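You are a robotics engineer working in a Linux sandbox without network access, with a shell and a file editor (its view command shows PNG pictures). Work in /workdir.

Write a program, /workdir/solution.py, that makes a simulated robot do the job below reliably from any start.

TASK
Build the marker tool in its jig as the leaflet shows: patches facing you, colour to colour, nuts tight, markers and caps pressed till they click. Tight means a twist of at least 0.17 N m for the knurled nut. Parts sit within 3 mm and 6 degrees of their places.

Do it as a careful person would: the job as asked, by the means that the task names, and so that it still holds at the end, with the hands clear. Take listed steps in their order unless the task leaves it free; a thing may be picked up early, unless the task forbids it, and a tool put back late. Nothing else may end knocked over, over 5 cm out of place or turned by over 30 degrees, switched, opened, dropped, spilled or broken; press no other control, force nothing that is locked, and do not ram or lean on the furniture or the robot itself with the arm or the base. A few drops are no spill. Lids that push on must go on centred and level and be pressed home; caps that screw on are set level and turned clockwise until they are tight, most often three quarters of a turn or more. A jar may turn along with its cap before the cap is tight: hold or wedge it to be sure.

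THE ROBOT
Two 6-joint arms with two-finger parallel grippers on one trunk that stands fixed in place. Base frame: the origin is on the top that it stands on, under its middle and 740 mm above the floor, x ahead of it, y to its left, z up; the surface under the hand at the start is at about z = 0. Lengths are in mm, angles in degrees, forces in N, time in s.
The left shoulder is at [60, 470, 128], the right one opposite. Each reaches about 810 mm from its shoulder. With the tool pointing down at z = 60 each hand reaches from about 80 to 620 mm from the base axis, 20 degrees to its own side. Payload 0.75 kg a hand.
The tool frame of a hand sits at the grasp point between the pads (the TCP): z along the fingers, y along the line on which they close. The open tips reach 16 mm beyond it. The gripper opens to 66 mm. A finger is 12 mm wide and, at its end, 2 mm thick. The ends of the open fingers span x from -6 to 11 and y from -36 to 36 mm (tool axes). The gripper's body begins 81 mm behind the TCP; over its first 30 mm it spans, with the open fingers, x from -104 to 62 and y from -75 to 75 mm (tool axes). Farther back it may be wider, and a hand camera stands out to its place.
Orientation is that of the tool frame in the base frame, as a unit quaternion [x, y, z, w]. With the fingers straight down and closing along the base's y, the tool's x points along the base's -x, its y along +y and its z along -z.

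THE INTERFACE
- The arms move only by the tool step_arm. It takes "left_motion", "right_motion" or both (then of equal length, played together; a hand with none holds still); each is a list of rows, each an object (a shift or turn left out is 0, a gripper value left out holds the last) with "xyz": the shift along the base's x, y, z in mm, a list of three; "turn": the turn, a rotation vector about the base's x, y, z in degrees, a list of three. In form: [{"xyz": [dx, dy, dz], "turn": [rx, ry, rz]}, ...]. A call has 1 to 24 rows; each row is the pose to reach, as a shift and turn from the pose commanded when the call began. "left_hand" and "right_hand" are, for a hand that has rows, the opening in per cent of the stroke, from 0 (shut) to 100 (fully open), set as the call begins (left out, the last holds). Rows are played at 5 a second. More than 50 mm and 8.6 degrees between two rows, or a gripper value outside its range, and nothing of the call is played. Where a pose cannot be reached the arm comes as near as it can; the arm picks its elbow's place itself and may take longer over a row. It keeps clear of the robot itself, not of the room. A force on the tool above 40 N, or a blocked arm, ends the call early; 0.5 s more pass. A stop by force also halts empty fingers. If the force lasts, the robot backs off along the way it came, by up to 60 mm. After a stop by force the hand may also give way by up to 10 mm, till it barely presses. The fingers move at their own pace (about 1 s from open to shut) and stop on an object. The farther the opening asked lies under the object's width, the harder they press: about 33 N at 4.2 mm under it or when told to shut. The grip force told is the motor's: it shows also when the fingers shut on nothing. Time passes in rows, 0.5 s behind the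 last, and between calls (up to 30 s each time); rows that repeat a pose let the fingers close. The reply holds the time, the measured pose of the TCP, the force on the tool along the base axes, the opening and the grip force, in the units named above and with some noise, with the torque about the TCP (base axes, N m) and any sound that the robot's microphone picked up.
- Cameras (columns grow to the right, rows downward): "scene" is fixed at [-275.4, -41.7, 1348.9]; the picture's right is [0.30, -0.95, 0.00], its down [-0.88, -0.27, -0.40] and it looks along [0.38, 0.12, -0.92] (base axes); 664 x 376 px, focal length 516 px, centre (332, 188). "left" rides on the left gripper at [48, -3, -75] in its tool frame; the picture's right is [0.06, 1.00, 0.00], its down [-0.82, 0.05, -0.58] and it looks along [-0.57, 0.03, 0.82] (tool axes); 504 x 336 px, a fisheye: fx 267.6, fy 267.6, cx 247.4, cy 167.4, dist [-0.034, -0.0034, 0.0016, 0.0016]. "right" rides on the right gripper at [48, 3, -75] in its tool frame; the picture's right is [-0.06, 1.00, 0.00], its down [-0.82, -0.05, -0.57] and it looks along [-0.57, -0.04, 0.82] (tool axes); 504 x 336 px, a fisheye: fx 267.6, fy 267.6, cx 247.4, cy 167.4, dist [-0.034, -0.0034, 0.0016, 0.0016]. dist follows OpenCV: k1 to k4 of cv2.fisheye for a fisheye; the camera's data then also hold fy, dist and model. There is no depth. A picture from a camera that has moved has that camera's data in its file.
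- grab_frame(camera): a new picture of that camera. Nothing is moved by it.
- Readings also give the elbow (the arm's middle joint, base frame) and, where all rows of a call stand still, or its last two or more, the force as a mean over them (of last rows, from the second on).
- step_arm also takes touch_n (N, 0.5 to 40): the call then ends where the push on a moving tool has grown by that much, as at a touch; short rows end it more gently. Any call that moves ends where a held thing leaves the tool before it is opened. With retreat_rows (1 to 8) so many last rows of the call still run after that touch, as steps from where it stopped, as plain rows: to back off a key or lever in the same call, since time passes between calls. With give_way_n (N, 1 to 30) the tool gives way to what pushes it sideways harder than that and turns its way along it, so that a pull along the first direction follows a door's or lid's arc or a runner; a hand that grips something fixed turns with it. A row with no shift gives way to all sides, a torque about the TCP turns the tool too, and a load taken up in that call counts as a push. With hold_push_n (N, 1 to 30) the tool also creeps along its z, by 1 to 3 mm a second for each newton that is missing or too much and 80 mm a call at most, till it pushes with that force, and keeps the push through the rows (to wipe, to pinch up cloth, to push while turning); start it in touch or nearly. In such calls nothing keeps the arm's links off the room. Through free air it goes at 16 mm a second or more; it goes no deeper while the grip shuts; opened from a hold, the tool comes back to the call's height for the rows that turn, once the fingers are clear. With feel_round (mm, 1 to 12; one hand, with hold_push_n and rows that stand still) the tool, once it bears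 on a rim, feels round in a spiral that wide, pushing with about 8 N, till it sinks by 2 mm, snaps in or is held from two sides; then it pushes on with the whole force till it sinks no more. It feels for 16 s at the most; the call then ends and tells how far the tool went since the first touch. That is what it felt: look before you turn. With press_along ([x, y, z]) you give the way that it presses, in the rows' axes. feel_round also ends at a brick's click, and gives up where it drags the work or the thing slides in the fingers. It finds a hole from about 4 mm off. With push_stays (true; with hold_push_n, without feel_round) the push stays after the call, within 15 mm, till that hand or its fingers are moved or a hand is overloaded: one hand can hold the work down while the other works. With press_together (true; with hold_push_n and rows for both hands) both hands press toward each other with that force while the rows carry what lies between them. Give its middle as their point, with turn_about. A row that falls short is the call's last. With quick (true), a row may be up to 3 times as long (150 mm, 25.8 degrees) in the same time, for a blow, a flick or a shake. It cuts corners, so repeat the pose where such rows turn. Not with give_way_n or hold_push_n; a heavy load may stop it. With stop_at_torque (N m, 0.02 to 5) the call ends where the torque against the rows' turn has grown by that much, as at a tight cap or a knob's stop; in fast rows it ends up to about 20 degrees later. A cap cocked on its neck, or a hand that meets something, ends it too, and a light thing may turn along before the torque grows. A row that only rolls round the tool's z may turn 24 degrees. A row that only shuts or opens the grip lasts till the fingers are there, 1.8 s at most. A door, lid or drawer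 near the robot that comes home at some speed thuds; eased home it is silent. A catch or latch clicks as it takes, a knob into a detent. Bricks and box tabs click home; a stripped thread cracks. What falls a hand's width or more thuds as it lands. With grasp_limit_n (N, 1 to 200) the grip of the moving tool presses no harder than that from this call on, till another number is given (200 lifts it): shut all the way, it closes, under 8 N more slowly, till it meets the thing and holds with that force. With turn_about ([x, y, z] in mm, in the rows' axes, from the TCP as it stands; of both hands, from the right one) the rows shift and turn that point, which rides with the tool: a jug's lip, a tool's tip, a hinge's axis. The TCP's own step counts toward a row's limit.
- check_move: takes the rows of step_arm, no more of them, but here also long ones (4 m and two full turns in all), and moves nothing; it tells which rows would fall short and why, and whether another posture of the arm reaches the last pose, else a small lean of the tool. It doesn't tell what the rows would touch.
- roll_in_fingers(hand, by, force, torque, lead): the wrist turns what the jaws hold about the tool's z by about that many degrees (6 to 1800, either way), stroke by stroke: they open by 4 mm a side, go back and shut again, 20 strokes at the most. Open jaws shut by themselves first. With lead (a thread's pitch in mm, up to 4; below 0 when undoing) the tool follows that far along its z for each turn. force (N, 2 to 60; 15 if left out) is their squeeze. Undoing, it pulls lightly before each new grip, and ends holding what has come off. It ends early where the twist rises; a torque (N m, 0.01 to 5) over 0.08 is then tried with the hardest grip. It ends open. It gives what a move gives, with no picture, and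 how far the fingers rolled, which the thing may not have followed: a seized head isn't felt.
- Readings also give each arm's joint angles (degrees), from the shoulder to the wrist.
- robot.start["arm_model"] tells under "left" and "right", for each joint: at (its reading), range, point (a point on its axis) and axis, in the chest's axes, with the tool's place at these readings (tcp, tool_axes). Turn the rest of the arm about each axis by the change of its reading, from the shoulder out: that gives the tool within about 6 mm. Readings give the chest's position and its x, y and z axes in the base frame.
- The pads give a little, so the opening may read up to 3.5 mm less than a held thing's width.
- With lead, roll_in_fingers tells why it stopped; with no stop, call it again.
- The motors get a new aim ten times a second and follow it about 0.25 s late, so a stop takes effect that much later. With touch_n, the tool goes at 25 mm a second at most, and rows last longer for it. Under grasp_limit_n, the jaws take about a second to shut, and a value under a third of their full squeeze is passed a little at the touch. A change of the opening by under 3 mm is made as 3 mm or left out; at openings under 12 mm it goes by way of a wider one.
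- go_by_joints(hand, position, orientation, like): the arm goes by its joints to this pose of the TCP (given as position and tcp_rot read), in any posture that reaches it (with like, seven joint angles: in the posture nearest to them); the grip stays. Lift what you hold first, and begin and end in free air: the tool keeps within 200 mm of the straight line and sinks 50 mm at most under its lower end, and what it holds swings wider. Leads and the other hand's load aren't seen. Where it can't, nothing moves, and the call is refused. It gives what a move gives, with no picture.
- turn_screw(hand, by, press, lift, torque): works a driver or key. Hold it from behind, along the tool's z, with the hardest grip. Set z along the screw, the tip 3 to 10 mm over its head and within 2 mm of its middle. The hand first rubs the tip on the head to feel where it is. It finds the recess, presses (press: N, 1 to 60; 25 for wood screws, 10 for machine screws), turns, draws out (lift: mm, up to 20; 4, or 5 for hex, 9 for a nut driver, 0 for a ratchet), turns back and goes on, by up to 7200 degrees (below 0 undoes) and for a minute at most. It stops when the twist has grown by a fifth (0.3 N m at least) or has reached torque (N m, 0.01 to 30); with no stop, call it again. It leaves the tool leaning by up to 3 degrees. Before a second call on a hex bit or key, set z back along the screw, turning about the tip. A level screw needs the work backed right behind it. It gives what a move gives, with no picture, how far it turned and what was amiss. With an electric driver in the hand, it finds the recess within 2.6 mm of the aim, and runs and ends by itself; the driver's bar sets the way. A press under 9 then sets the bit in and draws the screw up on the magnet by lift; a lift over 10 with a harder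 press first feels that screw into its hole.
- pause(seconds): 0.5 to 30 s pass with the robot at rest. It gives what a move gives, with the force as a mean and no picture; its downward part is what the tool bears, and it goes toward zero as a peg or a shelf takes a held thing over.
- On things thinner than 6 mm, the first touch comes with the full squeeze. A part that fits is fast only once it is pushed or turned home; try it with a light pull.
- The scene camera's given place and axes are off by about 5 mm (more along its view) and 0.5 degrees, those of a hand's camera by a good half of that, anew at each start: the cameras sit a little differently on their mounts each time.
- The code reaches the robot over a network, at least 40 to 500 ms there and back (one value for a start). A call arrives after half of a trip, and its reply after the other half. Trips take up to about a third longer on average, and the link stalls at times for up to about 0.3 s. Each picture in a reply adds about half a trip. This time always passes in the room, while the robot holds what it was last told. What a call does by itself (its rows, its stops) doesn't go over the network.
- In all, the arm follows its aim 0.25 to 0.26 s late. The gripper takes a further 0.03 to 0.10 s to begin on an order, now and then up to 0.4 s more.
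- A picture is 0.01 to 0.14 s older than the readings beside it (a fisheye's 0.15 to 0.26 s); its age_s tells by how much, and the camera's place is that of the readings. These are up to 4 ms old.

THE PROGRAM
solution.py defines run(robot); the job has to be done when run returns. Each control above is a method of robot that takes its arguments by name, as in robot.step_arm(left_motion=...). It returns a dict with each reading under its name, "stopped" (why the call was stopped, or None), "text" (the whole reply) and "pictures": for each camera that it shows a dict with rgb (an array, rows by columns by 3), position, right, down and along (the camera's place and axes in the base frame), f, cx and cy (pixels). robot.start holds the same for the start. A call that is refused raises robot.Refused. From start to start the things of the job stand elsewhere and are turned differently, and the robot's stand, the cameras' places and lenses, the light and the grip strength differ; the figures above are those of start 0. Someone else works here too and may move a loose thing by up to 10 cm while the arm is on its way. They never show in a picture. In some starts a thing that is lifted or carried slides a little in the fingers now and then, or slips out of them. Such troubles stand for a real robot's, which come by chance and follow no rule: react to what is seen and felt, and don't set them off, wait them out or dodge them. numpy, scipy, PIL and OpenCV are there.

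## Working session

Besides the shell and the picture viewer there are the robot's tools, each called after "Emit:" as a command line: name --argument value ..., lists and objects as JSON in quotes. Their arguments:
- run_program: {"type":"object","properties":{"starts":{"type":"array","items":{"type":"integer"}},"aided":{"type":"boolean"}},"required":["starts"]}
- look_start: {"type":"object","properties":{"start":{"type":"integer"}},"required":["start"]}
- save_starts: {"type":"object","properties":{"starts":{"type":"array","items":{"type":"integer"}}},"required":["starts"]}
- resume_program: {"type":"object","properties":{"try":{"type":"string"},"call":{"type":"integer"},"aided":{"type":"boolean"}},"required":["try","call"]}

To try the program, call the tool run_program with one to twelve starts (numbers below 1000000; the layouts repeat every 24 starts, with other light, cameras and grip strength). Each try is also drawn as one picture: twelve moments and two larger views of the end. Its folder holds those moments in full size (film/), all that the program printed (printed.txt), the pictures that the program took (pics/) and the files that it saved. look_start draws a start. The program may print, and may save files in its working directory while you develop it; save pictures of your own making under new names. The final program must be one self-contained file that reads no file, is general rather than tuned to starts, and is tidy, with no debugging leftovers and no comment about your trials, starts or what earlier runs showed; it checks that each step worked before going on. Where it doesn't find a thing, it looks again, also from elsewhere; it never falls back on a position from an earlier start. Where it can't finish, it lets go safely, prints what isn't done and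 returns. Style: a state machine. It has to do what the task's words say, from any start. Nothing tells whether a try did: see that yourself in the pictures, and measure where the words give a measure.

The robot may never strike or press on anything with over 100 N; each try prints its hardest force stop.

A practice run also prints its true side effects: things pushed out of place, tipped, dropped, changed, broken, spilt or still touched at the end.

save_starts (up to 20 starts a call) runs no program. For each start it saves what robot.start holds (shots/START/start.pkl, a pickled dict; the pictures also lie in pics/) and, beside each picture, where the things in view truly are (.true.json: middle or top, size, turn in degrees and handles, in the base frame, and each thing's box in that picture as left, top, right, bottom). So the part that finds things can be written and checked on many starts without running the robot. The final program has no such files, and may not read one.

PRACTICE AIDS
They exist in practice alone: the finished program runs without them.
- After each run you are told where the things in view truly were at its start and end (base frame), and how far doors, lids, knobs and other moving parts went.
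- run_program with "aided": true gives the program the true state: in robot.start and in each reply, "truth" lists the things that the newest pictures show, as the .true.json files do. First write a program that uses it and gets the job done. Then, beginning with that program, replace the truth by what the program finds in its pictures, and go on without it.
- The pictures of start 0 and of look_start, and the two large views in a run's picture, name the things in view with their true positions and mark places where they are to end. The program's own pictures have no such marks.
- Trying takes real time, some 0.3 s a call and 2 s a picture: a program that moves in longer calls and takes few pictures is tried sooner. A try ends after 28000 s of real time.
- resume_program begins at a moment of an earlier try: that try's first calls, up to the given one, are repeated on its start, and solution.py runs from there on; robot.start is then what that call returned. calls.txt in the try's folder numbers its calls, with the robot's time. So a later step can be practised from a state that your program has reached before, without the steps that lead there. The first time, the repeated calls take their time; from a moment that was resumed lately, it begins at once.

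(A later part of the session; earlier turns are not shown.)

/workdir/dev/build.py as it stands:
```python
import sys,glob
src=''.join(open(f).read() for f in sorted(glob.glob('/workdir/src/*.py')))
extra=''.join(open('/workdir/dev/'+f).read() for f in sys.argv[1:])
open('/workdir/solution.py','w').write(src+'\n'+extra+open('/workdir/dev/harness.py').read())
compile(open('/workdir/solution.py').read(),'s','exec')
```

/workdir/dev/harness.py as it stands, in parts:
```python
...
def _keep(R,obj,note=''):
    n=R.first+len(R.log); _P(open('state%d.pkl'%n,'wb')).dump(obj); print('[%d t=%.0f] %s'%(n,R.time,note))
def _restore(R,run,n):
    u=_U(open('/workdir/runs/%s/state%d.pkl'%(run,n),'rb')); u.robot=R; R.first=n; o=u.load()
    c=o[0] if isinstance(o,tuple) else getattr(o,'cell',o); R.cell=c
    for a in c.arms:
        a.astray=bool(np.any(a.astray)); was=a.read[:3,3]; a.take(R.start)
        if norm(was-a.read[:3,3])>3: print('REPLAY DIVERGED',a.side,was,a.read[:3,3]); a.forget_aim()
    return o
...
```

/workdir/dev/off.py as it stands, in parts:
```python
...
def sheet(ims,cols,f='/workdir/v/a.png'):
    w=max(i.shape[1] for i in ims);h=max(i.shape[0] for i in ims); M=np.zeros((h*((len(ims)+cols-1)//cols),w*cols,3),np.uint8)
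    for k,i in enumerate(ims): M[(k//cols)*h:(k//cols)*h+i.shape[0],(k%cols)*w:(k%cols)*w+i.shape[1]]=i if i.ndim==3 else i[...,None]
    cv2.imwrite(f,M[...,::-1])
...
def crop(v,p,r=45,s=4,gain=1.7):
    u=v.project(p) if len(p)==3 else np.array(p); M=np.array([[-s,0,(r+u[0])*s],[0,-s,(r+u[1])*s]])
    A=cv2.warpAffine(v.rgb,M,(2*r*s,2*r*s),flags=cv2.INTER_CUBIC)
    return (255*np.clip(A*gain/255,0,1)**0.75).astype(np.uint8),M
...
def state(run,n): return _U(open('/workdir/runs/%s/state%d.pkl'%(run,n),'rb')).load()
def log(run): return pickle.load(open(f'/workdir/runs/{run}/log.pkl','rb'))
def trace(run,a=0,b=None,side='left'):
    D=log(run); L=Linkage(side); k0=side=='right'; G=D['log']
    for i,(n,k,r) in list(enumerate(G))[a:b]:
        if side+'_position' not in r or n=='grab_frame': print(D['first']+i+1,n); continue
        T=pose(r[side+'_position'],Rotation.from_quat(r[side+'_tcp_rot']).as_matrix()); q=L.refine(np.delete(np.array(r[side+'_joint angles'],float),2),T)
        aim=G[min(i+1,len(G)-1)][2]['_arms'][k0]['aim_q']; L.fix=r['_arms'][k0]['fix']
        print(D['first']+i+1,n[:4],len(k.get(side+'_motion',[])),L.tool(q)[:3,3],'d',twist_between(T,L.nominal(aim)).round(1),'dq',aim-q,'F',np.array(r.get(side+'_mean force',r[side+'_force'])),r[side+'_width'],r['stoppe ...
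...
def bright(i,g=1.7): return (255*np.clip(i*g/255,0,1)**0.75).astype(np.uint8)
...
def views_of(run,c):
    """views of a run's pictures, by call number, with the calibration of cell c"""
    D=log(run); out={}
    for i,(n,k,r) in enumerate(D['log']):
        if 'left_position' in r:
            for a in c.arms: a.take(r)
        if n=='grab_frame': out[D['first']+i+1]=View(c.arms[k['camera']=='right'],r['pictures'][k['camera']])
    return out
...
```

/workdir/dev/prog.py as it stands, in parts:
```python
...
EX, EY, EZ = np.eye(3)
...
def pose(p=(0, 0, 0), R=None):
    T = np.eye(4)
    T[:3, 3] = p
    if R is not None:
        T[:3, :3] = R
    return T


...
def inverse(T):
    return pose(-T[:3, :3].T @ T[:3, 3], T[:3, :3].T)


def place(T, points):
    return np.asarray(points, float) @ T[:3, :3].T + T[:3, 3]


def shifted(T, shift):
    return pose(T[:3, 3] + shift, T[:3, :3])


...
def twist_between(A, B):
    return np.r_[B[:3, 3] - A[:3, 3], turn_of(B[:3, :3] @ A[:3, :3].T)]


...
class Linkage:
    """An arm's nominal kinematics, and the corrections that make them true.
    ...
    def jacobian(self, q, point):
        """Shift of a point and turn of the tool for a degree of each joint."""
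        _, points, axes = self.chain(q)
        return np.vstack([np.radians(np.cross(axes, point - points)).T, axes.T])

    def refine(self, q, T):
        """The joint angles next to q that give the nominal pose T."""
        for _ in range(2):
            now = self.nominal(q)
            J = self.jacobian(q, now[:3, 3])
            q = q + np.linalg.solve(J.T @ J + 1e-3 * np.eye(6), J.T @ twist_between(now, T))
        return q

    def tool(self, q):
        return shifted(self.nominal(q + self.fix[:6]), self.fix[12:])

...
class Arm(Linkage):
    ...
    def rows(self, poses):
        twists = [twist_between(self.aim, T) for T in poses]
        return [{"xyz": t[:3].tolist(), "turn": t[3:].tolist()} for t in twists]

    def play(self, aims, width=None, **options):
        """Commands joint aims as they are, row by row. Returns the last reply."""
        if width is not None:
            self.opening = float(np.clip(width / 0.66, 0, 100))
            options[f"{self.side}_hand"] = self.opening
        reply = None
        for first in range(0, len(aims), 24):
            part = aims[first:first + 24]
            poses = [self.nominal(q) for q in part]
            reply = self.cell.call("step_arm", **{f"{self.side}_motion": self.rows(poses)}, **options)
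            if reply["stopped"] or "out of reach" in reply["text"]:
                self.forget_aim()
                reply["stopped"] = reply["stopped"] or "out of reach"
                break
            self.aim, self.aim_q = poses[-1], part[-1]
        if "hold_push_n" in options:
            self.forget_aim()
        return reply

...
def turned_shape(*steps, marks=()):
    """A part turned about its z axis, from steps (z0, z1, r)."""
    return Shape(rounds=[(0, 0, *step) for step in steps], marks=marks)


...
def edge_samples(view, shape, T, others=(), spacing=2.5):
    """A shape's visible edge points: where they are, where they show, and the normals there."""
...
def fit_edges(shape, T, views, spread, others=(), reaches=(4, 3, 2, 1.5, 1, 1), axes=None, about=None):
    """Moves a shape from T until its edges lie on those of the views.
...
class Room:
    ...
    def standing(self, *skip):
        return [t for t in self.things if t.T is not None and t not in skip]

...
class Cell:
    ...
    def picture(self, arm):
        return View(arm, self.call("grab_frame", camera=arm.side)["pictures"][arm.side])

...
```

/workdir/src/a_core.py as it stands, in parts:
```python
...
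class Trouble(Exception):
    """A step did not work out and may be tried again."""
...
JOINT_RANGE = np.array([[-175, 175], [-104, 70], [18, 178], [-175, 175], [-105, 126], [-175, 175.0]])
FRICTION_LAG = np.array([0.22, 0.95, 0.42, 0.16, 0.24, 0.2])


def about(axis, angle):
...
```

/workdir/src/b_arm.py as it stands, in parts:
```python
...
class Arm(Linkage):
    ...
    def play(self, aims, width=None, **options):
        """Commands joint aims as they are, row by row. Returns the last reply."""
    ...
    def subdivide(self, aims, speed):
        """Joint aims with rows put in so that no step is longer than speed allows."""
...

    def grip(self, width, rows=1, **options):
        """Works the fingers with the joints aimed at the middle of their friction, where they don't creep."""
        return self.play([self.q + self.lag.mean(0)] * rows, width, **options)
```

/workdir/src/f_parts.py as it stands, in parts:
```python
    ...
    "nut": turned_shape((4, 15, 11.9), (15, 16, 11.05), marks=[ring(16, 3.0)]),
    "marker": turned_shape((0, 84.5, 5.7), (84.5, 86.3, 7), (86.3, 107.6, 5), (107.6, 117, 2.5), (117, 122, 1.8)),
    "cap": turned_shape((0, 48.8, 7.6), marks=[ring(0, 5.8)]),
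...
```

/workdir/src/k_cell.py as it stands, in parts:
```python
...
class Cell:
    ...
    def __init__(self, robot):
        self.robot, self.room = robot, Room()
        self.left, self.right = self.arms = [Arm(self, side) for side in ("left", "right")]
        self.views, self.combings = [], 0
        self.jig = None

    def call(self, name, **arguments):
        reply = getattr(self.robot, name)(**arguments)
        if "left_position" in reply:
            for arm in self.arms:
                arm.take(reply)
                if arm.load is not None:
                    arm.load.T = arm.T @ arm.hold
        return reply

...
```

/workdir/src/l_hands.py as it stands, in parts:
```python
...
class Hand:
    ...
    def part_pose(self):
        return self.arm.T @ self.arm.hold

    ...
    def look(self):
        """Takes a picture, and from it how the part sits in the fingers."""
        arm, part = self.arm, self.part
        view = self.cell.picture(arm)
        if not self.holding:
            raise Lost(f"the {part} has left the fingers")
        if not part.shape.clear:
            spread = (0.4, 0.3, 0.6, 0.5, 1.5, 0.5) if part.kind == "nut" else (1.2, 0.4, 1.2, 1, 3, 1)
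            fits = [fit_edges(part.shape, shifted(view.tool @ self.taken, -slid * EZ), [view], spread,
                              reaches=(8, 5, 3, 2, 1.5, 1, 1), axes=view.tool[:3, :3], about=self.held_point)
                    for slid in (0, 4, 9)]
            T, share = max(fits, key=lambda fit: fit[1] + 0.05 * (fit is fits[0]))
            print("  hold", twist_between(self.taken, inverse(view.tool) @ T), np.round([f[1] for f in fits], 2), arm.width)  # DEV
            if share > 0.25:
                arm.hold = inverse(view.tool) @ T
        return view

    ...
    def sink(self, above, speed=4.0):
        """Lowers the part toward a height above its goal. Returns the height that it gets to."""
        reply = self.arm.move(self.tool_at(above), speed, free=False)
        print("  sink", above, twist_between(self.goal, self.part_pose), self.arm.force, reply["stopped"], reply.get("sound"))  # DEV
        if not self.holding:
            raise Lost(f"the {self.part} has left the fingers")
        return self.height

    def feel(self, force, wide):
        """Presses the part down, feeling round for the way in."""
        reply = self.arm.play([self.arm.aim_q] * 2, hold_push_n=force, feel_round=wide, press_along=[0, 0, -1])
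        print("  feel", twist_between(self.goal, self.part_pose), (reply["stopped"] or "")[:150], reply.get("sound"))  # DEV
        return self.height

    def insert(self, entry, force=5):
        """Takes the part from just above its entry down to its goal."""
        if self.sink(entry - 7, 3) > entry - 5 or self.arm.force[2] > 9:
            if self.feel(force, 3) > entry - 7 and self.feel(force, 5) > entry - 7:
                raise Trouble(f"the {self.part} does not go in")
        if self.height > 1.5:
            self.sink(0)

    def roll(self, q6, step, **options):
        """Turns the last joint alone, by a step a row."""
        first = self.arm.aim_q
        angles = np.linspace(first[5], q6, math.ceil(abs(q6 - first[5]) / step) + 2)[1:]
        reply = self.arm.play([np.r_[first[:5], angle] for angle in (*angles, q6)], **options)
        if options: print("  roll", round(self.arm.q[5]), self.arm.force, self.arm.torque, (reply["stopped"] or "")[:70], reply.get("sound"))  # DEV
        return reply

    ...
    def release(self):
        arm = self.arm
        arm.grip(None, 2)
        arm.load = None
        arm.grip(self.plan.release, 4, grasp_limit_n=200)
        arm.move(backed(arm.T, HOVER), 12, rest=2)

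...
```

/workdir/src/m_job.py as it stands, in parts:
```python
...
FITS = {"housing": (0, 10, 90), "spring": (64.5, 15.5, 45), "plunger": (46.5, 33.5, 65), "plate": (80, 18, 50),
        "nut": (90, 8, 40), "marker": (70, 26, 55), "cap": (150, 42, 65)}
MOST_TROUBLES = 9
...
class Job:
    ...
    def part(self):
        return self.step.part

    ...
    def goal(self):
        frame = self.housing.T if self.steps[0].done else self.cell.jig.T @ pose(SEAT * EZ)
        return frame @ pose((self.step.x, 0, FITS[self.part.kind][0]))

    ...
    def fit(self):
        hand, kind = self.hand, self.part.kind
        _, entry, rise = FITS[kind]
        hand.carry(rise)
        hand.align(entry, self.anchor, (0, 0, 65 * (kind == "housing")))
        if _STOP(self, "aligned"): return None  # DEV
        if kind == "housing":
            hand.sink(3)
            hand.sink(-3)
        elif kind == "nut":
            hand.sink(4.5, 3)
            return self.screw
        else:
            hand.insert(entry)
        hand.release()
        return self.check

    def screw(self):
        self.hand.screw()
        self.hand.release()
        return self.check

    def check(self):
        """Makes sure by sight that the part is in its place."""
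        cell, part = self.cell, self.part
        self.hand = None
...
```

Emit:
resume_program --try "032_start26" --call 405 --aided true

```text
start 26: the program ran to its end; ended at 846 s after 61 calls; force stops 0; side effects: none; picture: runs/033_start26/film.png
truly, at the start (base frame, mm): tool housing middle [402.0, 161.0, 49.0], turned 169.0 degrees; retaining plate middle [393.0, 430.0, 21.0], turned -67.0 degrees; coil spring middle [171.0, 155.0, 15.0], turned 155.0 degrees; orange plunger middle [528.0, 539.0, 25.0], turned 155.0 degrees; coil spring middle [173.0, 358.0, 15.0], turned 122.0 degrees; purple plunger middle [120.0, 267.0, 25.0], turned 130.0 degrees; coil spring middle [516.0, 466.0, 15.0], turned 14.0 degrees; teal plunger middle [439.0, 243.0, 25.0], turned -77.0 degrees; orange marker middle [405.0, -19.0, 69.0], turned 96.0 degrees; orange marker cap middle [258.0, -62.0, 8.0], turned 118.0 degrees; purple marker middle [411.0, -70.0, 69.0], turned 96.0 degrees; purple marker cap middle [308.0, 66.0, 8.0], turned -36.0 degrees; teal marker middle [399.0, 33.0, 69.0], turned 96.0 degrees; teal marker cap middle [105.0, 3.0, 8.0], turned 72.0 degrees; knurled nut middle [204.0, 58.0, 8.0], turned -116.0 degrees; knurled nut middle [430.0, -145.0, 8.0], turned 127.0 degrees
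truly, at the end (base frame, mm): tool housing middle [270.0, 215.0, 59.0], turned -90.0 degrees; retaining plate middle [270.0, 216.0, 95.0], turned -90.0 degrees; orange plunger middle [271.0, 246.0, 81.0], turned 107.0 degrees; purple plunger middle [270.0, 216.0, 81.0], turned 128.0 degrees; teal plunger middle [270.0, 186.0, 81.0], turned -89.0 degrees; orange marker middle [405.0, -18.0, 69.0], turned 96.0 degrees; orange marker cap middle [258.0, -62.0, 8.0], turned 118.0 degrees; purple marker middle [411.0, -70.0, 69.0], turned 96.0 degrees; purple marker cap middle [308.0, 66.0, 8.0], turned -37.0 degrees; teal marker middle [270.0, 186.0, 128.0], turned 79.0 degrees; teal marker cap middle [105.0, 3.0, 8.0], turned 72.0 degrees; knurled nut middle [270.0, 281.0, 108.0], turned -137.0 degrees; knurled nut middle [430.0, -145.0, 8.0], turned 127.0 degrees; clamp bar middle [368.0, -541.0, 8.0], turned -91.0 degrees; contour slice middle [325.0, -310.0, 31.0], turned -91.0 degrees; clamp bar middle [416.0, -549.0, 8.0], turned -89.0 degrees
0.56  0.19 -0.06 -0.04 -0.13 -0.  ] 0.53
[419 t=786] nut
teal marker left  cost 4.2 lean 15 31.4 31.4
  pick teal marker [ 0.32  0.68 -0.76 -0.06  0.18  0.03] 0.79
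  pick teal marker [ 0.06  0.14 -0.79  0.23  0.13 -0.03] 0.77
  grip 10.5 [-1.25  0.03 -2.39  0.03  0.02  0.11]
  hold [ 3.03 -0.17 -0.4   0.81  2.67 -0.25] [0.38 0.33 0.28] 10.5
  hold [-2.06  0.38  0.48  0.16 -1.62 -0.04] [0.42 0.33 0.33] 10.5
  anchor [ 0.33  0.53 -0.32  0.    0.    0.  ] 0.79
  hold [ 1.33  0.2  -0.3   0.22  0.65 -0.06] [0.42 0.33 0.34] 10.5
  anchor [ 0.26  0.98 -0.35  0.    0.    0.  ] 0.73
  aligned True [ 0.14  0.35 28.15] [-0.17 -0.03 -0.09]
not done: teal marker, purple marker, orange marker, teal cap, purple cap, orange cap
[442 t=820] marker aligned
  sink 24 [-0.83  0.72 24.44  0.06  0.12 -0.02] [ 2.1 -0.6  5.1] None None
[('teal plunger', [270.0, 186.0, 81.0], 0), ('teal marker', [268.0, 187.0, 167.0], 1)]
  sink 20 [-0.61  0.46 19.75  0.06  0.12  0.  ] [ 0.2 -0.6  5.1] None None
[('teal plunger', [270.0, 186.0, 81.0], 0), ('teal marker', [269.0, 186.0, 163.0], 1)]
  sink 16 [-0.6   0.29 15.65  0.05  0.12  0.12] [ 0.2 -0.4  4.9] None None
[('teal plunger', [270.0, 186.0, 81.0], 0), ('teal marker', [269.0, 186.0, 159.0], 1)]
  sink 12 [-0.1  -0.17 11.86 -0.03 -0.13 -0.26] [ 0.4 -0.7  4.4] None None
[('teal plunger', [270.0, 186.0, 81.0], 0), ('teal marker', [269.0, 186.0, 155.0], 2)]
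  sink 8 [-0.38  1.12  6.57  0.11  0.23  0.3 ] [ 0.2 -1.3  5.3] None None
[('teal plunger', [270.0, 186.0, 81.0], 0), ('teal marker', [269.0, 187.0, 149.0], 1)]
  sink 4 [-0.54  0.41  3.59 -0.01  0.13 -0.09] [ 0.4 -0.5  4.4] None None
[('teal plunger', [270.0, 186.0, 81.0], 0), ('teal marker', [269.0, 186.0, 147.0], 1)]
  sink 0 [-0.13 -0.07 -0.41 -0.02  0.14  0.02] [ 1.7 -0.2  4.2] None None
[('teal plunger', [270.0, 186.0, 81.0], 0), ('teal marker', [269.0, 186.0, 143.0], 1)]
  sink -4 [-0.6   0.08 -3.9  -0.01  0.13 -0.06] [ 0.4 -0.9  5. ] None None
[('teal plunger', [270.0, 186.0, 81.0], 0), ('teal marker', [269.0, 186.0, 139.0], 1)]
  sink -8 [-0.57  0.62 -8.69 -0.02  0.13  0.06] [ 1.2 -2.2  5.2] None None
[('teal plunger', [270.0, 186.0, 81.0], 1), ('teal marker', [268.0, 186.0, 134.0], 1)]
  sink -12 [ -0.45   0.15 -12.18  -0.01   0.12   0.07] [ 1.3 -0.6  5.3] None None
[('teal plunger', [270.0, 185.0, 81.0], 0), ('teal marker', [269.0, 186.0, 131.0], 1)]
[('teal plunger', [270.0, 186.0, 81.0], 0), ('teal marker', [270.0, 186.0, 128.0], 0)]
[466 t=845] marker in
real 57 s cpu 3 s
```

```bash
cd /workdir; cat runs/033_start26/printed.txt | head -40
```

```text
  nut [ 0.85 -1.16 -1.06 -0.12  0.22  0.  ] 0.58 [ 2.82  7.49 23.87]
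  tighten 0.39
  tighten 0.31
True
  check [-0.56  0.19 -0.06 -0.04 -0.13 -0.  ] 0.53
[419 t=786] nut
teal marker left  cost 4.2 lean 15 31.4 31.4
  pick teal marker [ 0.32  0.68 -0.76 -0.06  0.18  0.03] 0.79
  pick teal marker [ 0.06  0.14 -0.79  0.23  0.13 -0.03] 0.77
  grip 10.5 [-1.25  0.03 -2.39  0.03  0.02  0.11]
  hold [ 3.03 -0.17 -0.4   0.81  2.67 -0.25] [0.38 0.33 0.28] 10.5
  hold [-2.06  0.38  0.48  0.16 -1.62 -0.04] [0.42 0.33 0.33] 10.5
  anchor [ 0.33  0.53 -0.32  0.    0.    0.  ] 0.79
  hold [ 1.33  0.2  -0.3   0.22  0.65 -0.06] [0.42 0.33 0.34] 10.5
  anchor [ 0.26  0.98 -0.35  0.    0.    0.  ] 0.73
  aligned True [ 0.14  0.35 28.15] [-0.17 -0.03 -0.09]
not done: teal marker, purple marker, orange marker, teal cap, purple cap, orange cap
[442 t=820] marker aligned
  sink 24 [-0.83  0.72 24.44  0.06  0.12 -0.02] [ 2.1 -0.6  5.1] None None
[('teal plunger', [270.0, 186.0, 81.0], 0), ('teal marker', [268.0, 187.0, 167.0], 1)]
  sink 20 [-0.61  0.46 19.75  0.06  0.12  0.  ] [ 0.2 -0.6  5.1] None None
[('teal plunger', [270.0, 186.0, 81.0], 0), ('teal marker', [269.0, 186.0, 163.0], 1)]
  sink 16 [-0.6   0.29 15.65  0.05  0.12  0.12] [ 0.2 -0.4  4.9] None None
[('teal plunger', [270.0, 186.0, 81.0], 0), ('teal marker', [269.0, 186.0, 159.0], 1)]
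  sink 12 [-0.1  -0.17 11.86 -0.03 -0.13 -0.26] [ 0.4 -0.7  4.4] None None
[('teal plunger', [270.0, 186.0, 81.0], 0), ('teal marker', [269.0, 186.0, 155.0], 2)]
  sink 8 [-0.38  1.12  6.57  0.11  0.23  0.3 ] [ 0.2 -1.3  5.3] None None
[('teal plunger', [270.0, 186.0, 81.0], 0), ('teal marker', [269.0, 187.0, 149.0], 1)]
  sink 4 [-0.54  0.41  3.59 -0.01  0.13 -0.09] [ 0.4 -0.5  4.4] None None
[('teal plunger', [270.0, 186.0, 81.0], 0), ('teal marker', [269.0, 186.0, 147.0], 1)]
  sink 0 [-0.13 -0.07 -0.41 -0.02  0.14  0.02] [ 1.7 -0.2  4.2] None None
[('teal plunger', [270.0, 186.0, 81.0], 0), ('teal marker', [269.0, 186.0, 143.0], 1)]
  sink -4 [-0.6   0.08 -3.9  -0.01  0.13 -0.06] [ 0.4 -0.9  5. ] None None
[('teal plunger', [270.0, 186.0, 81.0], 0), ('teal marker', [269.0, 186.0, 139.0], 1)]
  sink -8 [-0.57  0.62 -8.69 -0.02  0.13  0.06] [ 1.2 -2.2  5.2] None None
[('teal plunger', [270.0, 186.0, 81.0], 1), ('teal marker', [268.0, 186.0, 134.0], 1)]
  sink -12 [ -0.45   0.15 -12.18  -0.01   0.12   0.07] [ 1.3 -0.6  5.3] None None
[('teal plunger', [270.0, 185.0, 81.0], 0), ('teal marker', [269.0, 186.0, 131.0], 1)]
[('teal plunger', [270.0, 186.0, 81.0], 0), ('teal marker', [270.0, 186.0, 128.0], 0)]
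[466 t=845] marker in
```

```bash
cd /workdir; python3 - <<'E'
import sys; sys.path.insert(0,'dev')
from off import *
job=state('033_start26',442); c=job.cell; h=job.hand
V=views_of('033_start26',c); print(list(V))
ks=[k for k in V if 425<k<442]+[464+2]
ims=[]
for k in ks[-4:]:
    v=V[k]; A=bright(cv2.resize(v.rgb,None,fx=1.3,fy=1.3,interpolation=cv2.INTER_CUBIC))
    T=v.tool@h.taken
    if k<442:
        for u in edge_samples(v,h.part.shape,T,spacing=4)[1]: cv2.circle(A,(int(u[0]*1.3+.65),int(u[1]*1.3+.65)),1,(255,0,0),-1)
    ims.append(A)
sheet(ims,2)
E
```

```text
[407, 419, 421, 423, 431, 435, 438, 444, 446, 448, 450, 452, 454, 456, 458, 460, 462, 466]
```

View /workdir/v/a.png

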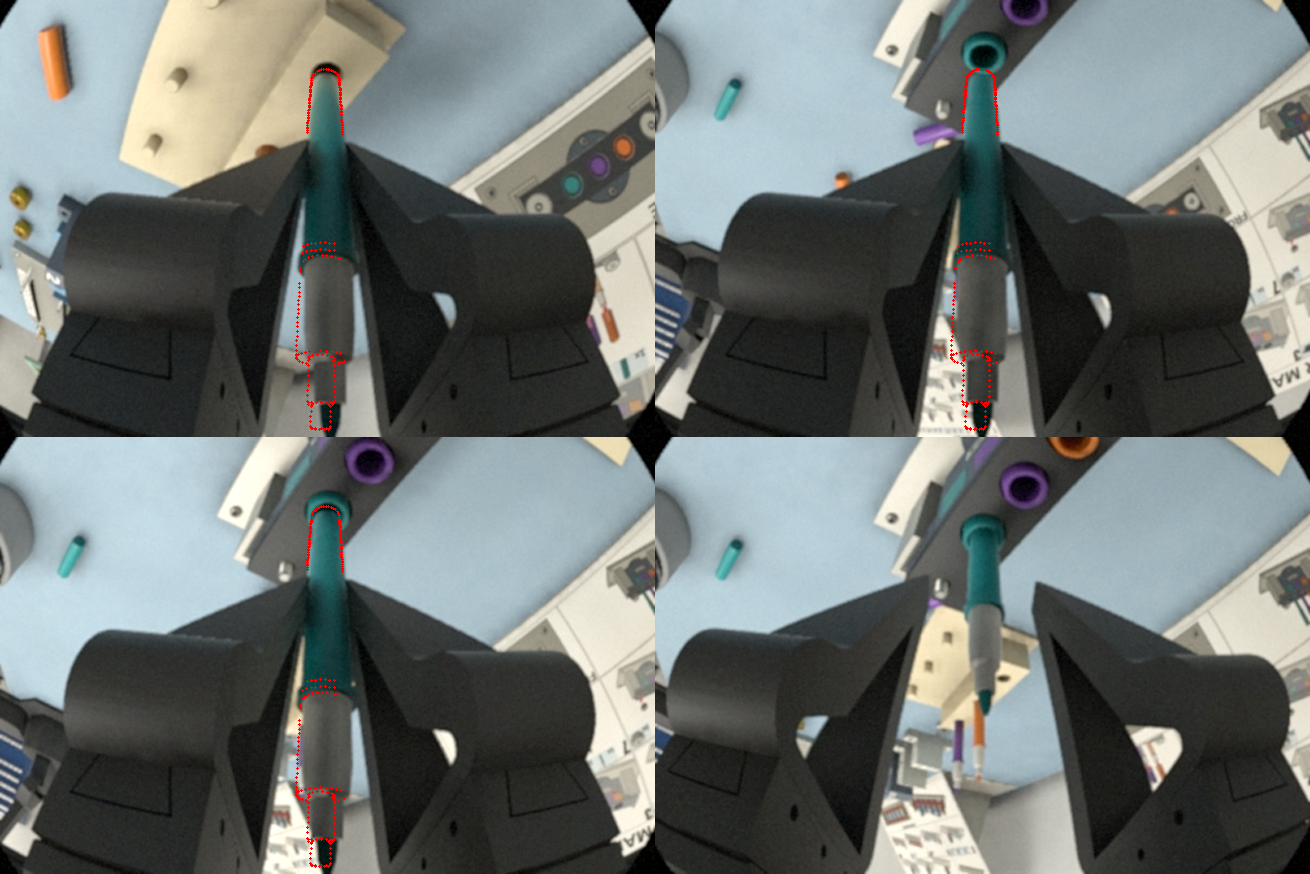

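```bash
cd /workdir; cat > dev/t40.py <<'E'
from off import *
job=state('033_start26',442); c=job.cell; h=job.hand
V=views_of('033_start26',c); part=h.part
print(h.taken)
for name,spread,reaches in(('tight',(0.4,0.4,0.5,1,0.6,1),(3,2,1.5,1,1)),('mid',(0.6,0.4,0.8,1,1.5,1),(4,3,2,1.5,1,1)),('tight2',(0.4,0.4,0.5,1,0.6,1),(5,3,2,1.5,1,1))):
    print(name)
    for k in (431,435,438,444,446,450):
        v=V[k]; T,s=fit_edges(part.shape,v.tool@h.taken,[v],spread,reaches=reaches,axes=v.tool[:3,:3],about=h.held_point)
        print(k,twist_between(h.taken,inverse(v.tool)@T),round(s,2))
ims=[]
v=V[435]; T,s=fit_edges(part.shape,v.tool@h.taken,[v],spread,reaches=reaches,axes=v.tool[:3,:3],about=h.held_point)
for z in (5,85,112):
    A,M=crop(v,place(T,(0,0,z)),40,5,2.2)
    for u in edge_samples(v,part.shape,T,spacing=2.5)[1]: cv2.circle(A,tuple(int(x) for x in M@np.r_[u,1]),1,(255,0,0),-1)
    ims.append(A)
v=V[466]; T=h.goal@pose((0,0,-13))
T,s=fit_edges(part.shape,T,[v],(1,1,2,1,1,1),c.room.standing(part)); print(twist_between(h.goal,T),s)
for z in (40,85,112):
    A,M=crop(v,place(T,(0,0,z)),25,8,1.7)
    for u in edge_samples(v,part.shape,T,spacing=2.5)[1]: cv2.circle(A,tuple(int(x) for x in M@np.r_[u,1]),1,(255,0,0),-1)
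    ims.append(A)
sheet(ims,3)
E
cd dev; python3 t40.py
```

```text
[[-0.97 -0.   -0.26 16.46]
 [-0.    1.    0.   -0.  ]
 [ 0.26  0.   -0.97 61.13]
 [ 0.    0.    0.    1.  ]]
tight
431 [-1.67  0.28  0.35  0.33 -1.02 -0.1 ] 0.32
435 [ 0.41  0.17  0.09  0.21  0.25 -0.05] 0.41
438 [ 1.19  0.21 -0.15  0.13  0.72 -0.03] 0.42
444 [ 0.39 -0.06  0.04  0.24  0.24 -0.06] 0.4
446 [-0.77 -0.06  0.19  0.19 -0.48 -0.05] 0.39
450 [ 0.45 -0.18  0.15  0.35  0.43 -0.09] 0.42
mid
431 [-1.83  0.04  0.41  0.69 -1.22 -0.18] 0.43
435 [ 0.42  0.17  0.13  0.23  0.24 -0.06] 0.41
438 [ 1.29  0.23 -0.1   0.17  0.8  -0.05] 0.43
444 [ 0.51 -0.07  0.1   0.3   0.34 -0.08] 0.4
446 [-1.1  -0.07  0.25  0.24 -0.8  -0.06] 0.39
450 [ 2.1  -0.26 -0.07  0.41  1.78 -0.12] 0.42
tight2
431 [-1.7   0.02  0.29  0.7  -1.18 -0.22] 0.43
435 [ 0.39  0.16  0.12  0.24  0.2  -0.06] 0.41
438 [ 1.16  0.17 -0.1   0.21  0.66 -0.05] 0.43
444 [ 0.41 -0.07  0.1   0.31  0.25 -0.08] 0.4
446 [-0.74 -0.09  0.22  0.26 -0.48 -0.07] 0.4
450 [ 0.45 -0.2   0.09  0.39  0.34 -0.1 ] 0.41
[ -1.08  -0.1  -13.84  -0.11   1.02   0.  ] 0.5111481669624082
```

View /workdir/v/a.png

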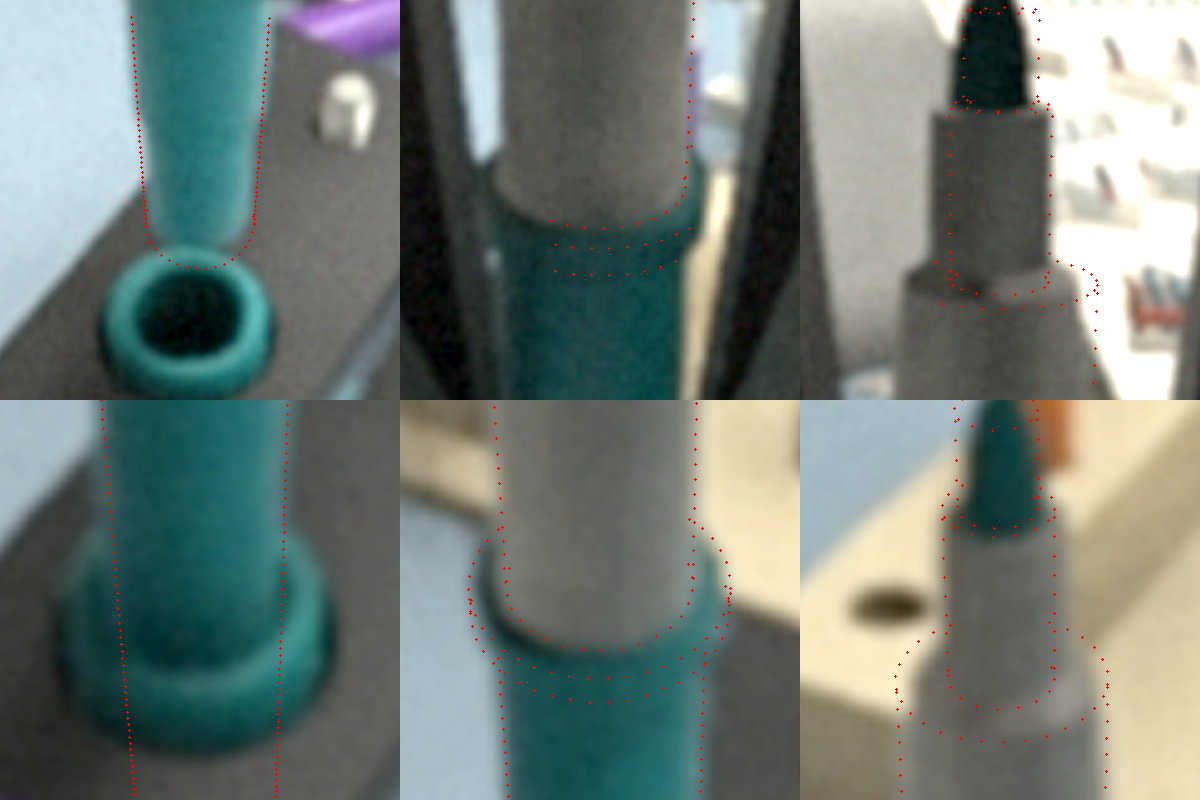

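```bash
cd /workdir; python3 - <<'E'
p='/workdir/src/f_parts.py'; s=open(p).read()
s=s.replace("turned_shape((0, 84.5, 5.7), (84.5, 86.3, 7), (86.3, 107.6, 5), (107.6, 117, 2.5), (117, 122, 1.8))","turned_shape((3, 84.5, 5.7), (84.5, 86.3, 7), (86.3, 107.6, 5), (107.6, 117, 2.85), (117, 121, 1.7))")
open(p,'w').write(s)
p='/workdir/src/l_hands.py'; s=open(p).read()
a=s.index("            spread = (0.4, 0.3, 0.6"); b=s.index("            print(\"  hold\"")
s=s[:a]+'''            fit = lambda slid, spread, reaches: fit_edges(part.shape, shifted(view.tool @ self.taken, -slid * EZ), [view], spread,
                                                          (), reaches, view.tool[:3, :3], self.held_point)
            fits = [fit(0, (0.4, 0.4, 0.5, 1, 0.6, 1), (4, 3, 2, 1.5, 1, 1))]
            fits += [fit(slid, (1.5, 0.4, 1.5, 1, 4, 1), (8, 5, 3, 2, 1.5, 1, 1)) for slid in (0, 4, 9)]
            T, share = max(fits, key=lambda fit: fit[1] + 0.08 * (fit is fits[0]))
'''+s[b:]
open(p,'w').write(s)
E
cat > dev/x7.py <<'E'
_LIMIT=1200
def _STOP(job,where=None): return job.part.kind=='cap' and where=='aligned'
def tr(robot,*names): return [(t['name'],t['centre'],t['tilt']) for t in robot.truth if t['name'] in names]
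def run(robot):
    job=_restore(robot,'033_start26',442); c=job.cell; arm=c.left; S=job.steps; h=job.hand; robot.first=462
    for above in range(-15,-48,-3):
        h.sink(above,3); c.picture(arm); print(tr(robot,'teal marker','teal plunger'))
        if arm.force[2]>30: break
    h.sink(-16,4); h.release(); c.picture(arm); print(tr(robot,'teal marker','teal plunger')); _keep(robot,job,'marker in')
E
python3 dev/build.py x7.py
```

```text
(no output)
```

Emit:
resume_program --try "033_start26" --call 462 --aided true

```text
start 26: the program ran to its end; ended at 876 s after 26 calls; force stops 0; side effects: none; picture: runs/034_start26/film.png
truly, at the start (base frame, mm): tool housing middle [402.0, 161.0, 49.0], turned 169.0 degrees; retaining plate middle [393.0, 430.0, 21.0], turned -67.0 degrees; coil spring middle [171.0, 155.0, 15.0], turned 155.0 degrees; orange plunger middle [528.0, 539.0, 25.0], turned 155.0 degrees; coil spring middle [173.0, 358.0, 15.0], turned 122.0 degrees; purple plunger middle [120.0, 267.0, 25.0], turned 130.0 degrees; coil spring middle [516.0, 466.0, 15.0], turned 14.0 degrees; teal plunger middle [439.0, 243.0, 25.0], turned -77.0 degrees; orange marker middle [405.0, -19.0, 69.0], turned 96.0 degrees; orange marker cap middle [258.0, -62.0, 8.0], turned 118.0 degrees; purple marker middle [411.0, -70.0, 69.0], turned 96.0 degrees; purple marker cap middle [308.0, 66.0, 8.0], turned -36.0 degrees; teal marker middle [399.0, 33.0, 69.0], turned 96.0 degrees; teal marker cap middle [105.0, 3.0, 8.0], turned 72.0 degrees; knurled nut middle [204.0, 58.0, 8.0], turned -116.0 degrees; knurled nut middle [430.0, -145.0, 8.0], turned 127.0 degrees
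truly, at the end (base frame, mm): tool housing middle [270.0, 215.0, 59.0], turned -90.0 degrees; retaining plate middle [270.0, 216.0, 95.0], turned -90.0 degrees; orange plunger middle [270.0, 246.0, 81.0], turned 107.0 degrees; purple plunger middle [270.0, 215.0, 81.0], turned 128.0 degrees; teal plunger middle [270.0, 185.0, 81.0], turned -89.0 degrees; orange marker middle [405.0, -18.0, 69.0], turned 96.0 degrees; orange marker cap middle [258.0, -62.0, 8.0], turned 118.0 degrees; purple marker middle [411.0, -70.0, 69.0], turned 96.0 degrees; purple marker cap middle [308.0, 66.0, 8.0], turned -37.0 degrees; teal marker middle [270.0, 185.0, 127.0], turned 92.0 degrees; teal marker cap middle [105.0, 3.0, 8.0], turned 72.0 degrees; knurled nut middle [270.0, 281.0, 108.0], turned -137.0 degrees; knurled nut middle [430.0, -145.0, 8.0], turned 127.0 degrees; clamp bar middle [368.0, -541.0, 8.0], turned -91.0 degrees; contour slice middle [325.0, -310.0, 31.0], turned -91.0 degrees; clamp bar middle [416.0, -549.0, 8.0], turned -89.0 degrees
REPLAY DIVERGED left [271.2 187.1 171.5] [270.5 186.4 131. ]
  sink -15 [ -0.11  -0.62 -14.97  -0.11  -0.08   0.  ] [ 0.3 -0.7  5.2] None None
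[('teal plunger', [270.0, 185.0, 81.0], 0), ('teal marker', [269.0, 186.0, 128.0], 1)]
  sink -18 [  0.78  -1.77 -16.06  -0.46  -0.42   0.07] [ 1.7 -2.4 13.7] None None
[('teal plunger', [270.0, 185.0, 81.0], 0), ('teal marker', [270.0, 184.0, 127.0], 1)]
  sink -21 [  1.57  -2.66 -16.13  -1.04  -0.85   0.44] [ 0.6 -3.9 17.7] None None
[('teal plunger', [270.0, 184.0, 81.0], 0), ('teal marker', [270.0, 184.0, 127.0], 0)]
  sink -24 [  1.99  -3.45 -16.09  -1.48  -0.72   0.41] [ 0.8 -2.  21. ] None None
[('teal plunger', [270.0, 184.0, 81.0], 0), ('teal marker', [271.0, 184.0, 127.0], 1)]
  sink -27 [  2.87  -4.01 -17.48  -1.58  -1.36   0.26] [ 0.7  1.9 22. ] None None
[('teal plunger', [271.0, 184.0, 80.0], 1), ('teal marker', [271.0, 183.0, 126.0], 1)]
  sink -30 [  3.18  -4.65 -17.65  -1.9   -1.43   0.35] [-2.8  4.  23. ] None None
[('teal plunger', [271.0, 184.0, 80.0], 1), ('teal marker', [271.0, 183.0, 126.0], 2)]
  sink -33 [  3.83  -5.55 -17.8   -2.37  -1.53   0.5 ] [-4.3  5.3 25. ] None None
[('teal plunger', [271.0, 184.0, 80.0], 2), ('teal marker', [272.0, 182.0, 126.0], 3)]
  sink -36 [  4.46  -6.25 -19.38  -2.51  -2.01   0.34] [-5.1  5.7 26. ] None None
[('teal plunger', [271.0, 184.0, 80.0], 2), ('teal marker', [272.0, 182.0, 126.0], 3)]
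  sink -39 [  4.54  -6.64 -19.75  -2.78  -1.97   0.58] [-4.9  7.  26.3] None None
[('teal plunger', [271.0, 184.0, 80.0], 2), ('teal marker', [272.0, 182.0, 126.0], 3)]
  sink -42 [  4.82  -7.26 -20.4   -3.19  -2.     0.56] [-6.4  7.9 36.4] None None
[('teal plunger', [271.0, 184.0, 81.0], 2), ('teal marker', [272.0, 182.0, 126.0], 2)]
  sink -16 [  0.45  -1.55 -16.54  -0.73  -0.37   0.31] [-1.5  2.7 -5. ] None None
[('teal plunger', [270.0, 185.0, 81.0], 0), ('teal marker', [270.0, 185.0, 127.0], 0)]
[488 t=875] marker in
real 46 s cpu 1 s
```

```bash
cd /workdir; python3 - <<'E'
import sys; sys.path.insert(0,'dev')
from off import *
for run in ('033_start26','034_start26'):
    D=log(run); keys=set()
    for i,(n,k,r) in enumerate(D['log']):
        keys|=set(r)
        for l in r['text'].split('\n'):
            if any(w in l.lower() for w in('click','sound','hear','thud','micro')): print(run,D['first']+i+1,l)
    print(keys)
trace('034_start26')
E
```

```text
{'time_s', 'right_position', 'left_elbow', 'left_force', 'right_mean force', 'pictures', 'right_ft_torque', 'text', 'left_width', 'truth', 'left_ft_torque', 'right_tcp_rot', "left joints allow a turn about the tool's z of", 'left_tcp_rot', 'left_joint angles', 'left_position', 'left_grip_force', 'right_grip_force', 'taken', 'left_mean force', 'stopped', 'right_width', 'right_force', 'chest axes', 'right_joint angles', '_arms', 'chest position', 'right_elbow'}
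034_start26 471 heard: snap
{'time_s', 'right_position', 'left_elbow', 'left_force', 'pictures', 'right_mean force', 'right_ft_torque', 'heard', 'text', 'left_width', 'truth', 'left_ft_torque', 'right_tcp_rot', "left joints allow a turn about the tool's z of", 'left_tcp_rot', 'left_joint angles', 'left_position', 'left_grip_force', 'right_grip_force', 'taken', 'left_mean force', 'stopped', 'right_width', 'right_force', 'chest axes', 'right_joint angles', '_arms', 'chest position', 'right_elbow'}
463 step 3 [268.78 182.1  128.91] d [ 0.5  0.8 -0.3 -0.1 -0.1  0.2] dq [-0.11 -0.09  0.18 -0.07 -0.2   0.14] F [ 0.3 -0.7  5.2] 10.5 
464 grab_frame
465 step 3 [269.29 181.33 127.83] d [ 0.1  1.6 -2.2  0.1  0.4  0.2] dq [-0.34  0.15  0.23  0.37  0.01 -0.33] F [ 1.7 -2.4 13.7] 10.5 
466 grab_frame
467 step 4 [269.61 181.07 127.75] d [-0.2  1.9 -5.1  0.7  0.9 -0.2] dq [-0.39  0.69  0.1   0.52  0.33 -0.82] F [ 0.6 -3.9 17.7] 10.5 
468 grab_frame
469 step 5 [270.17 180.78 127.8 ] d [-1.2  2.8 -8.3  1.4  0.9 -0.2] dq [-0.1   0.97  0.35 -0.06  0.29 -0.25] F [ 0.8 -2.  21. ] 10.5 
470 grab_frame
471 step 6 [270.35 180.32 126.38] d [-1.9  2.2 -9.8  1.5  1.2 -0.5] dq [-0.07  1.26  0.28  0.23  0.34 -0.65] F [ 0.7  1.9 22. ] 10.5 
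472 grab_frame
473 step 7 [270.58 180.04 126.2 ] d [ -1.6   3.5 -12.7   1.8   1.6  -0.1] dq [-0.31  1.59  0.45  0.41  0.33 -0.62] F [-2.8  4.  23. ] 10.5 
474 grab_frame
475 step 8 [271.12 179.66 126.04] d [ -1.7   3.4 -15.4   2.1   1.5  -0.3] dq [-0.16  1.95  0.55  0.13  0.11 -0.51] F [-4.3  5.3 25. ] 10.5 
476 grab_frame
477 step 9 [271.21 179.1  124.43] d [ -1.2   4.3 -16.8   2.4   1.8  -0.2] dq [-0.37  2.19  0.49  0.26  0.3  -0.75] F [-5.1  5.7 26. ] 10.5 
478 grab_frame
479 step 10 [271.34 179.02 124.05] d [ -2.5   4.5 -19.5   2.6   2.1  -0.4] dq [-0.28  2.5   0.66  0.38  0.24 -0.83] F [-4.9  7.  26.3] 10.5 
480 grab_frame
481 step 11 [271.58 178.84 123.39] d [ -2.2   4.1 -21.6   2.9   2.   -0.3] dq [-0.12  2.84  0.7  -0.01 -0.03 -0.48] F [-6.4  7.9 36.4] 10.5 
482 grab_frame
483 step 5 [269.02 181.85 127.35] d [ 1.2 -2.1  4.3  0.2 -0.2 -0.5] dq [ 0.12  0.17 -1.08 -0.18  0.99 -0.36] F [-1.5  2.7 -5. ] 10.5 
484 step 2 [269.12 181.56 126.55] d [ 0.7 -0.9  7.5 -1.  -0.6  0.2] dq [-0.05 -0.98 -0.25  0.11  0.03  0.13] F [ 3.9 -6.   1.1] 10.5 
485 step 4 [270.12 181.96 126.45] d [-0.2 -1.6  6.8 -1.1 -0.5  0. ] dq [ 0.05 -0.88 -0.22  0.3  -0.01 -0.07] F [ 4.04 -4.02  1.66] 31.5 
486 step 7 [262.96 192.63 167.36] d [ 2.7 -0.5 12.8 -1.3 -1.3  0.2] dq [-0.2  -1.25 -0.93 -0.21  0.35  0.06] F [ 0.19 -0.52 -6.37] 31.5 
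487 go_b 0 [263.36 191.74 167.57] d [-0.   0.3  6.3 -0.9 -0.5  0.3] dq [-0.03 -0.94 -0.12  0.02  0.03  0.25] F [ 3.7 -6.6  2.7] 31.5 
488 grab_frame
```

```bash
cd /workdir; cat > dev/t41.py <<'E'
from off import *
L=Linkage('left'); rows=[]
for run in ('032_start26','033_start26','034_start26'):
    G=log(run)['log']
    for i,(n,k,r) in enumerate(G[:-1]):
        if n!='step_arm' or r['stopped'] or 'left_motion' not in k or 'hold_push_n' in k or k['left_motion'][-1]!=k['left_motion'][-2 if len(k['left_motion'])>1 else -1]: continue
        T=pose(r['left_position'],Rotation.from_quat(r['left_tcp_rot']).as_matrix()); q=L.refine(np.delete(np.array(r['left_joint angles'],float),2),T)
        aim=G[i+1][2]['_arms'][0]['aim_q']; J=L.jacobian(q,T[:3,3])
        F=np.array(r.get('left_mean force',r['left_force'])); M=np.array(r['left_ft_torque'])
        tau=-(np.degrees(J[:3]).T@F/1000+J[3:].T@M)
        rows.append(np.r_[aim-q,tau])
A=np.array(rows); print(len(A)); ims=[]
for j in range(6):
    x,y=A[:,j],A[:,6+j]; k=np.polyfit(y,x,1); print(j,'deg/Nm',k,np.corrcoef(x,y)[0,1])
    im=np.full((300,400,3),255,np.uint8)
    for a,b in zip(x,y): cv2.circle(im,(int(20+360*(b-y.min())/np.ptp(y)),int(280-250*(a-x.min())/np.ptp(x))),2,(200,0,0),-1)
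    cv2.putText(im,'q%d tau %.2f..%.2f dq %.2f..%.2f'%(j+1,y.min(),y.max(),x.min(),x.max()),(5,15),0,0.5,(0,0,0),1); ims.append(im)
sheet(ims,3)
E
cd dev; python3 t41.py
```

```text
153
0 deg/Nm [ 0.29 -0.03] 0.3207568951634878
1 deg/Nm [ 0.31 -0.73] 0.8281497459704656
2 deg/Nm [ 0.13 -0.34] 0.7864591212766745
3 deg/Nm [0.28 0.03] 0.2288266949531414
4 deg/Nm [ 0.   -0.06] 0.002862090683192656
5 deg/Nm [ 3.49 -0.11] 0.6939592235679162
```

View /workdir/v/a.png

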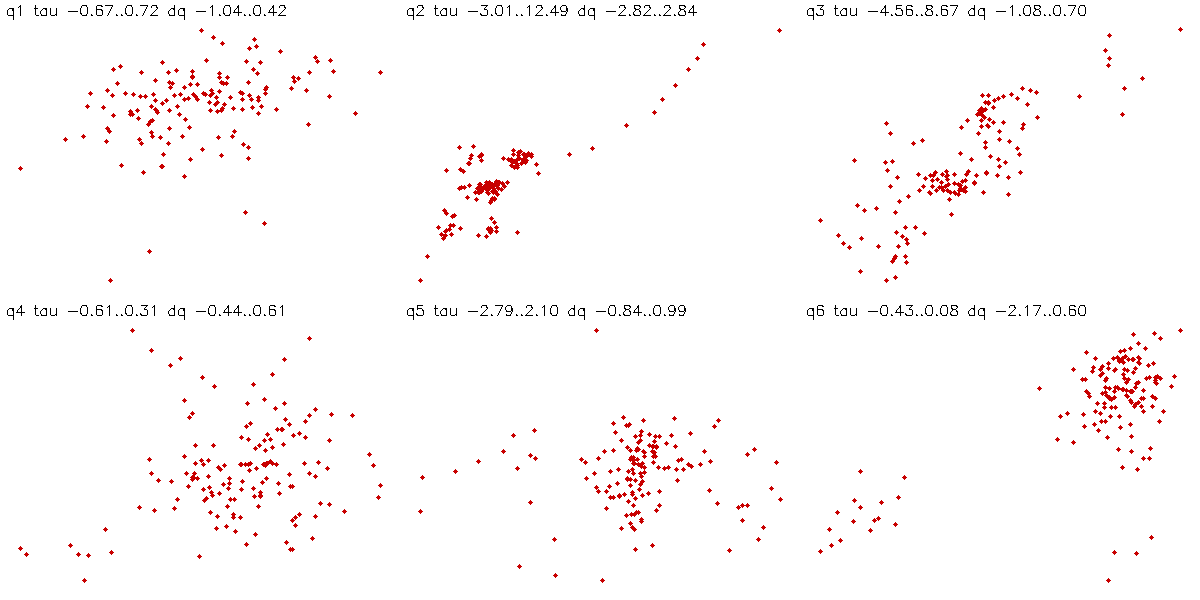

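```bash
cd /workdir; python3 - <<'E'
p='/workdir/src/a_core.py'; s=open(p).read()
s=s.replace("FRICTION_LAG = np.array([0.22, 0.95, 0.42, 0.16, 0.24, 0.2])\n","FRICTION_LAG = np.array([0.22, 0.95, 0.42, 0.16, 0.24, 0.2])\nGIVE = np.array([0.3, 0.3, 0.13, 0.3, 0.15, 3.5])  # degrees for each N m\n")
open(p,'w').write(s)
p='/workdir/src/b_arm.py'; s=open(p).read()
s=s.replace('''    def grip(self, width''','''    def bend(self, force, point):
        """How far the joints' aims have to lie beyond a touch for the tool to press with a force at a point."""
        return GIVE * (np.degrees(self.jacobian(self.q, point)[:3]).T @ force) / 1000

    def grip(self, width''')
open(p,'w').write(s)
p='/workdir/src/k_cell.py'; s=open(p).read()
s=s.replace("self.views, self.combings = [], 0","self.views, self.combings, self.clicks = [], 0, 0")
s=s.replace('''        if "left_position" in reply:
''','''        if reply.get("heard"): print("  HEARD", reply["heard"])  # DEV
        self.clicks += any(word in str(reply.get("heard")) for word in ("snap", "click"))
        if "left_position" in reply:
''')
open(p,'w').write(s)
p='/workdir/src/l_hands.py'; s=open(p).read()
s=s.replace(', reply.get("sound"))',')')
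s=s.replace('''    def roll(self''','''    def press(self):
        """Presses the part straight down, harder and harder, till it clicks. Returns whether it did."""
        arm, before = self.arm, self.cell.clicks
        self.sink(-1, 3)
        touch = arm.aim_q
        for force in (10, 16, 22, 27, 32):
            if self.cell.clicks > before or arm.force[2] > 32:
                break
            aims = arm.subdivide([touch + arm.bend(-force * EZ, self.part_pose[:3, 3])], 3)
            stopped = arm.play(aims + aims[-1:] * 2)["stopped"]
            print("  press", force, twist_between(self.goal, self.part_pose), arm.force, stopped)  # DEV
            if stopped:
                raise Trouble(f"pressing the {self.part} was stopped: {stopped}")
        arm.play(arm.subdivide([touch], 6))
        return self.cell.clicks > before

    def roll(self''')
open(p,'w').write(s)
p='/workdir/src/m_job.py'; s=open(p).read()
s=s.replace('"marker": (70, 26, 55), "cap": (150, 42, 65)','"marker": (56, 40, 65), "cap": (142.3, 36, 60)')
s=s.replace('''            hand.insert(entry)
        hand.release()
        return self.check
''','''            hand.insert(entry)
            if kind in ("marker", "cap"):
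                return self.press
        hand.release()
        return self.check

    def press(self):
        if not self.hand.press():
            raise Trouble(f"the {self.part} did not click")
        self.hand.release()
        return self.check
''')
s=s.replace("            hand.insert(entry)\n","            hand.insert(entry, 4 * (kind in (\"marker\", \"cap\")))\n")
open(p,'w').write(s)
p='/workdir/src/l_hands.py'; s=open(p).read()
s=s.replace('''    def insert(self, entry, force=5):
        """Takes the part from just above its entry down to its goal."""
        if self.sink(entry - 7, 3) > entry - 5 or self.arm.force[2] > 9:
            if self.feel(force, 3) > entry - 7 and self.feel(force, 5) > entry - 7:
                raise Trouble(f"the {self.part} does not go in")
        if self.height > 1.5:
            self.sink(0)
''','''    def insert(self, entry, end):
        """Takes the part from just above its entry down to a height above its goal."""
        if self.sink(entry - 7, 3) > entry - 5 or self.arm.force[2] > 9:
            if self.feel(5, 3) > entry - 7 and self.feel(5, 5) > entry - 7:
                raise Trouble(f"the {self.part} does not go in")
        if self.height > end + 1.5:
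            self.sink(end)
''')
open(p,'w').write(s)
E
cat > dev/x7.py <<'E'
_LIMIT=1200
def _STOP(job,where=None): return job.step.troubles>1
def run(robot):
    job=_restore(robot,'034_start26',488); c=job.cell; c.clicks=0
    job.run(job.check)
E
python3 dev/build.py x7.py
```

```text
(no output)
```

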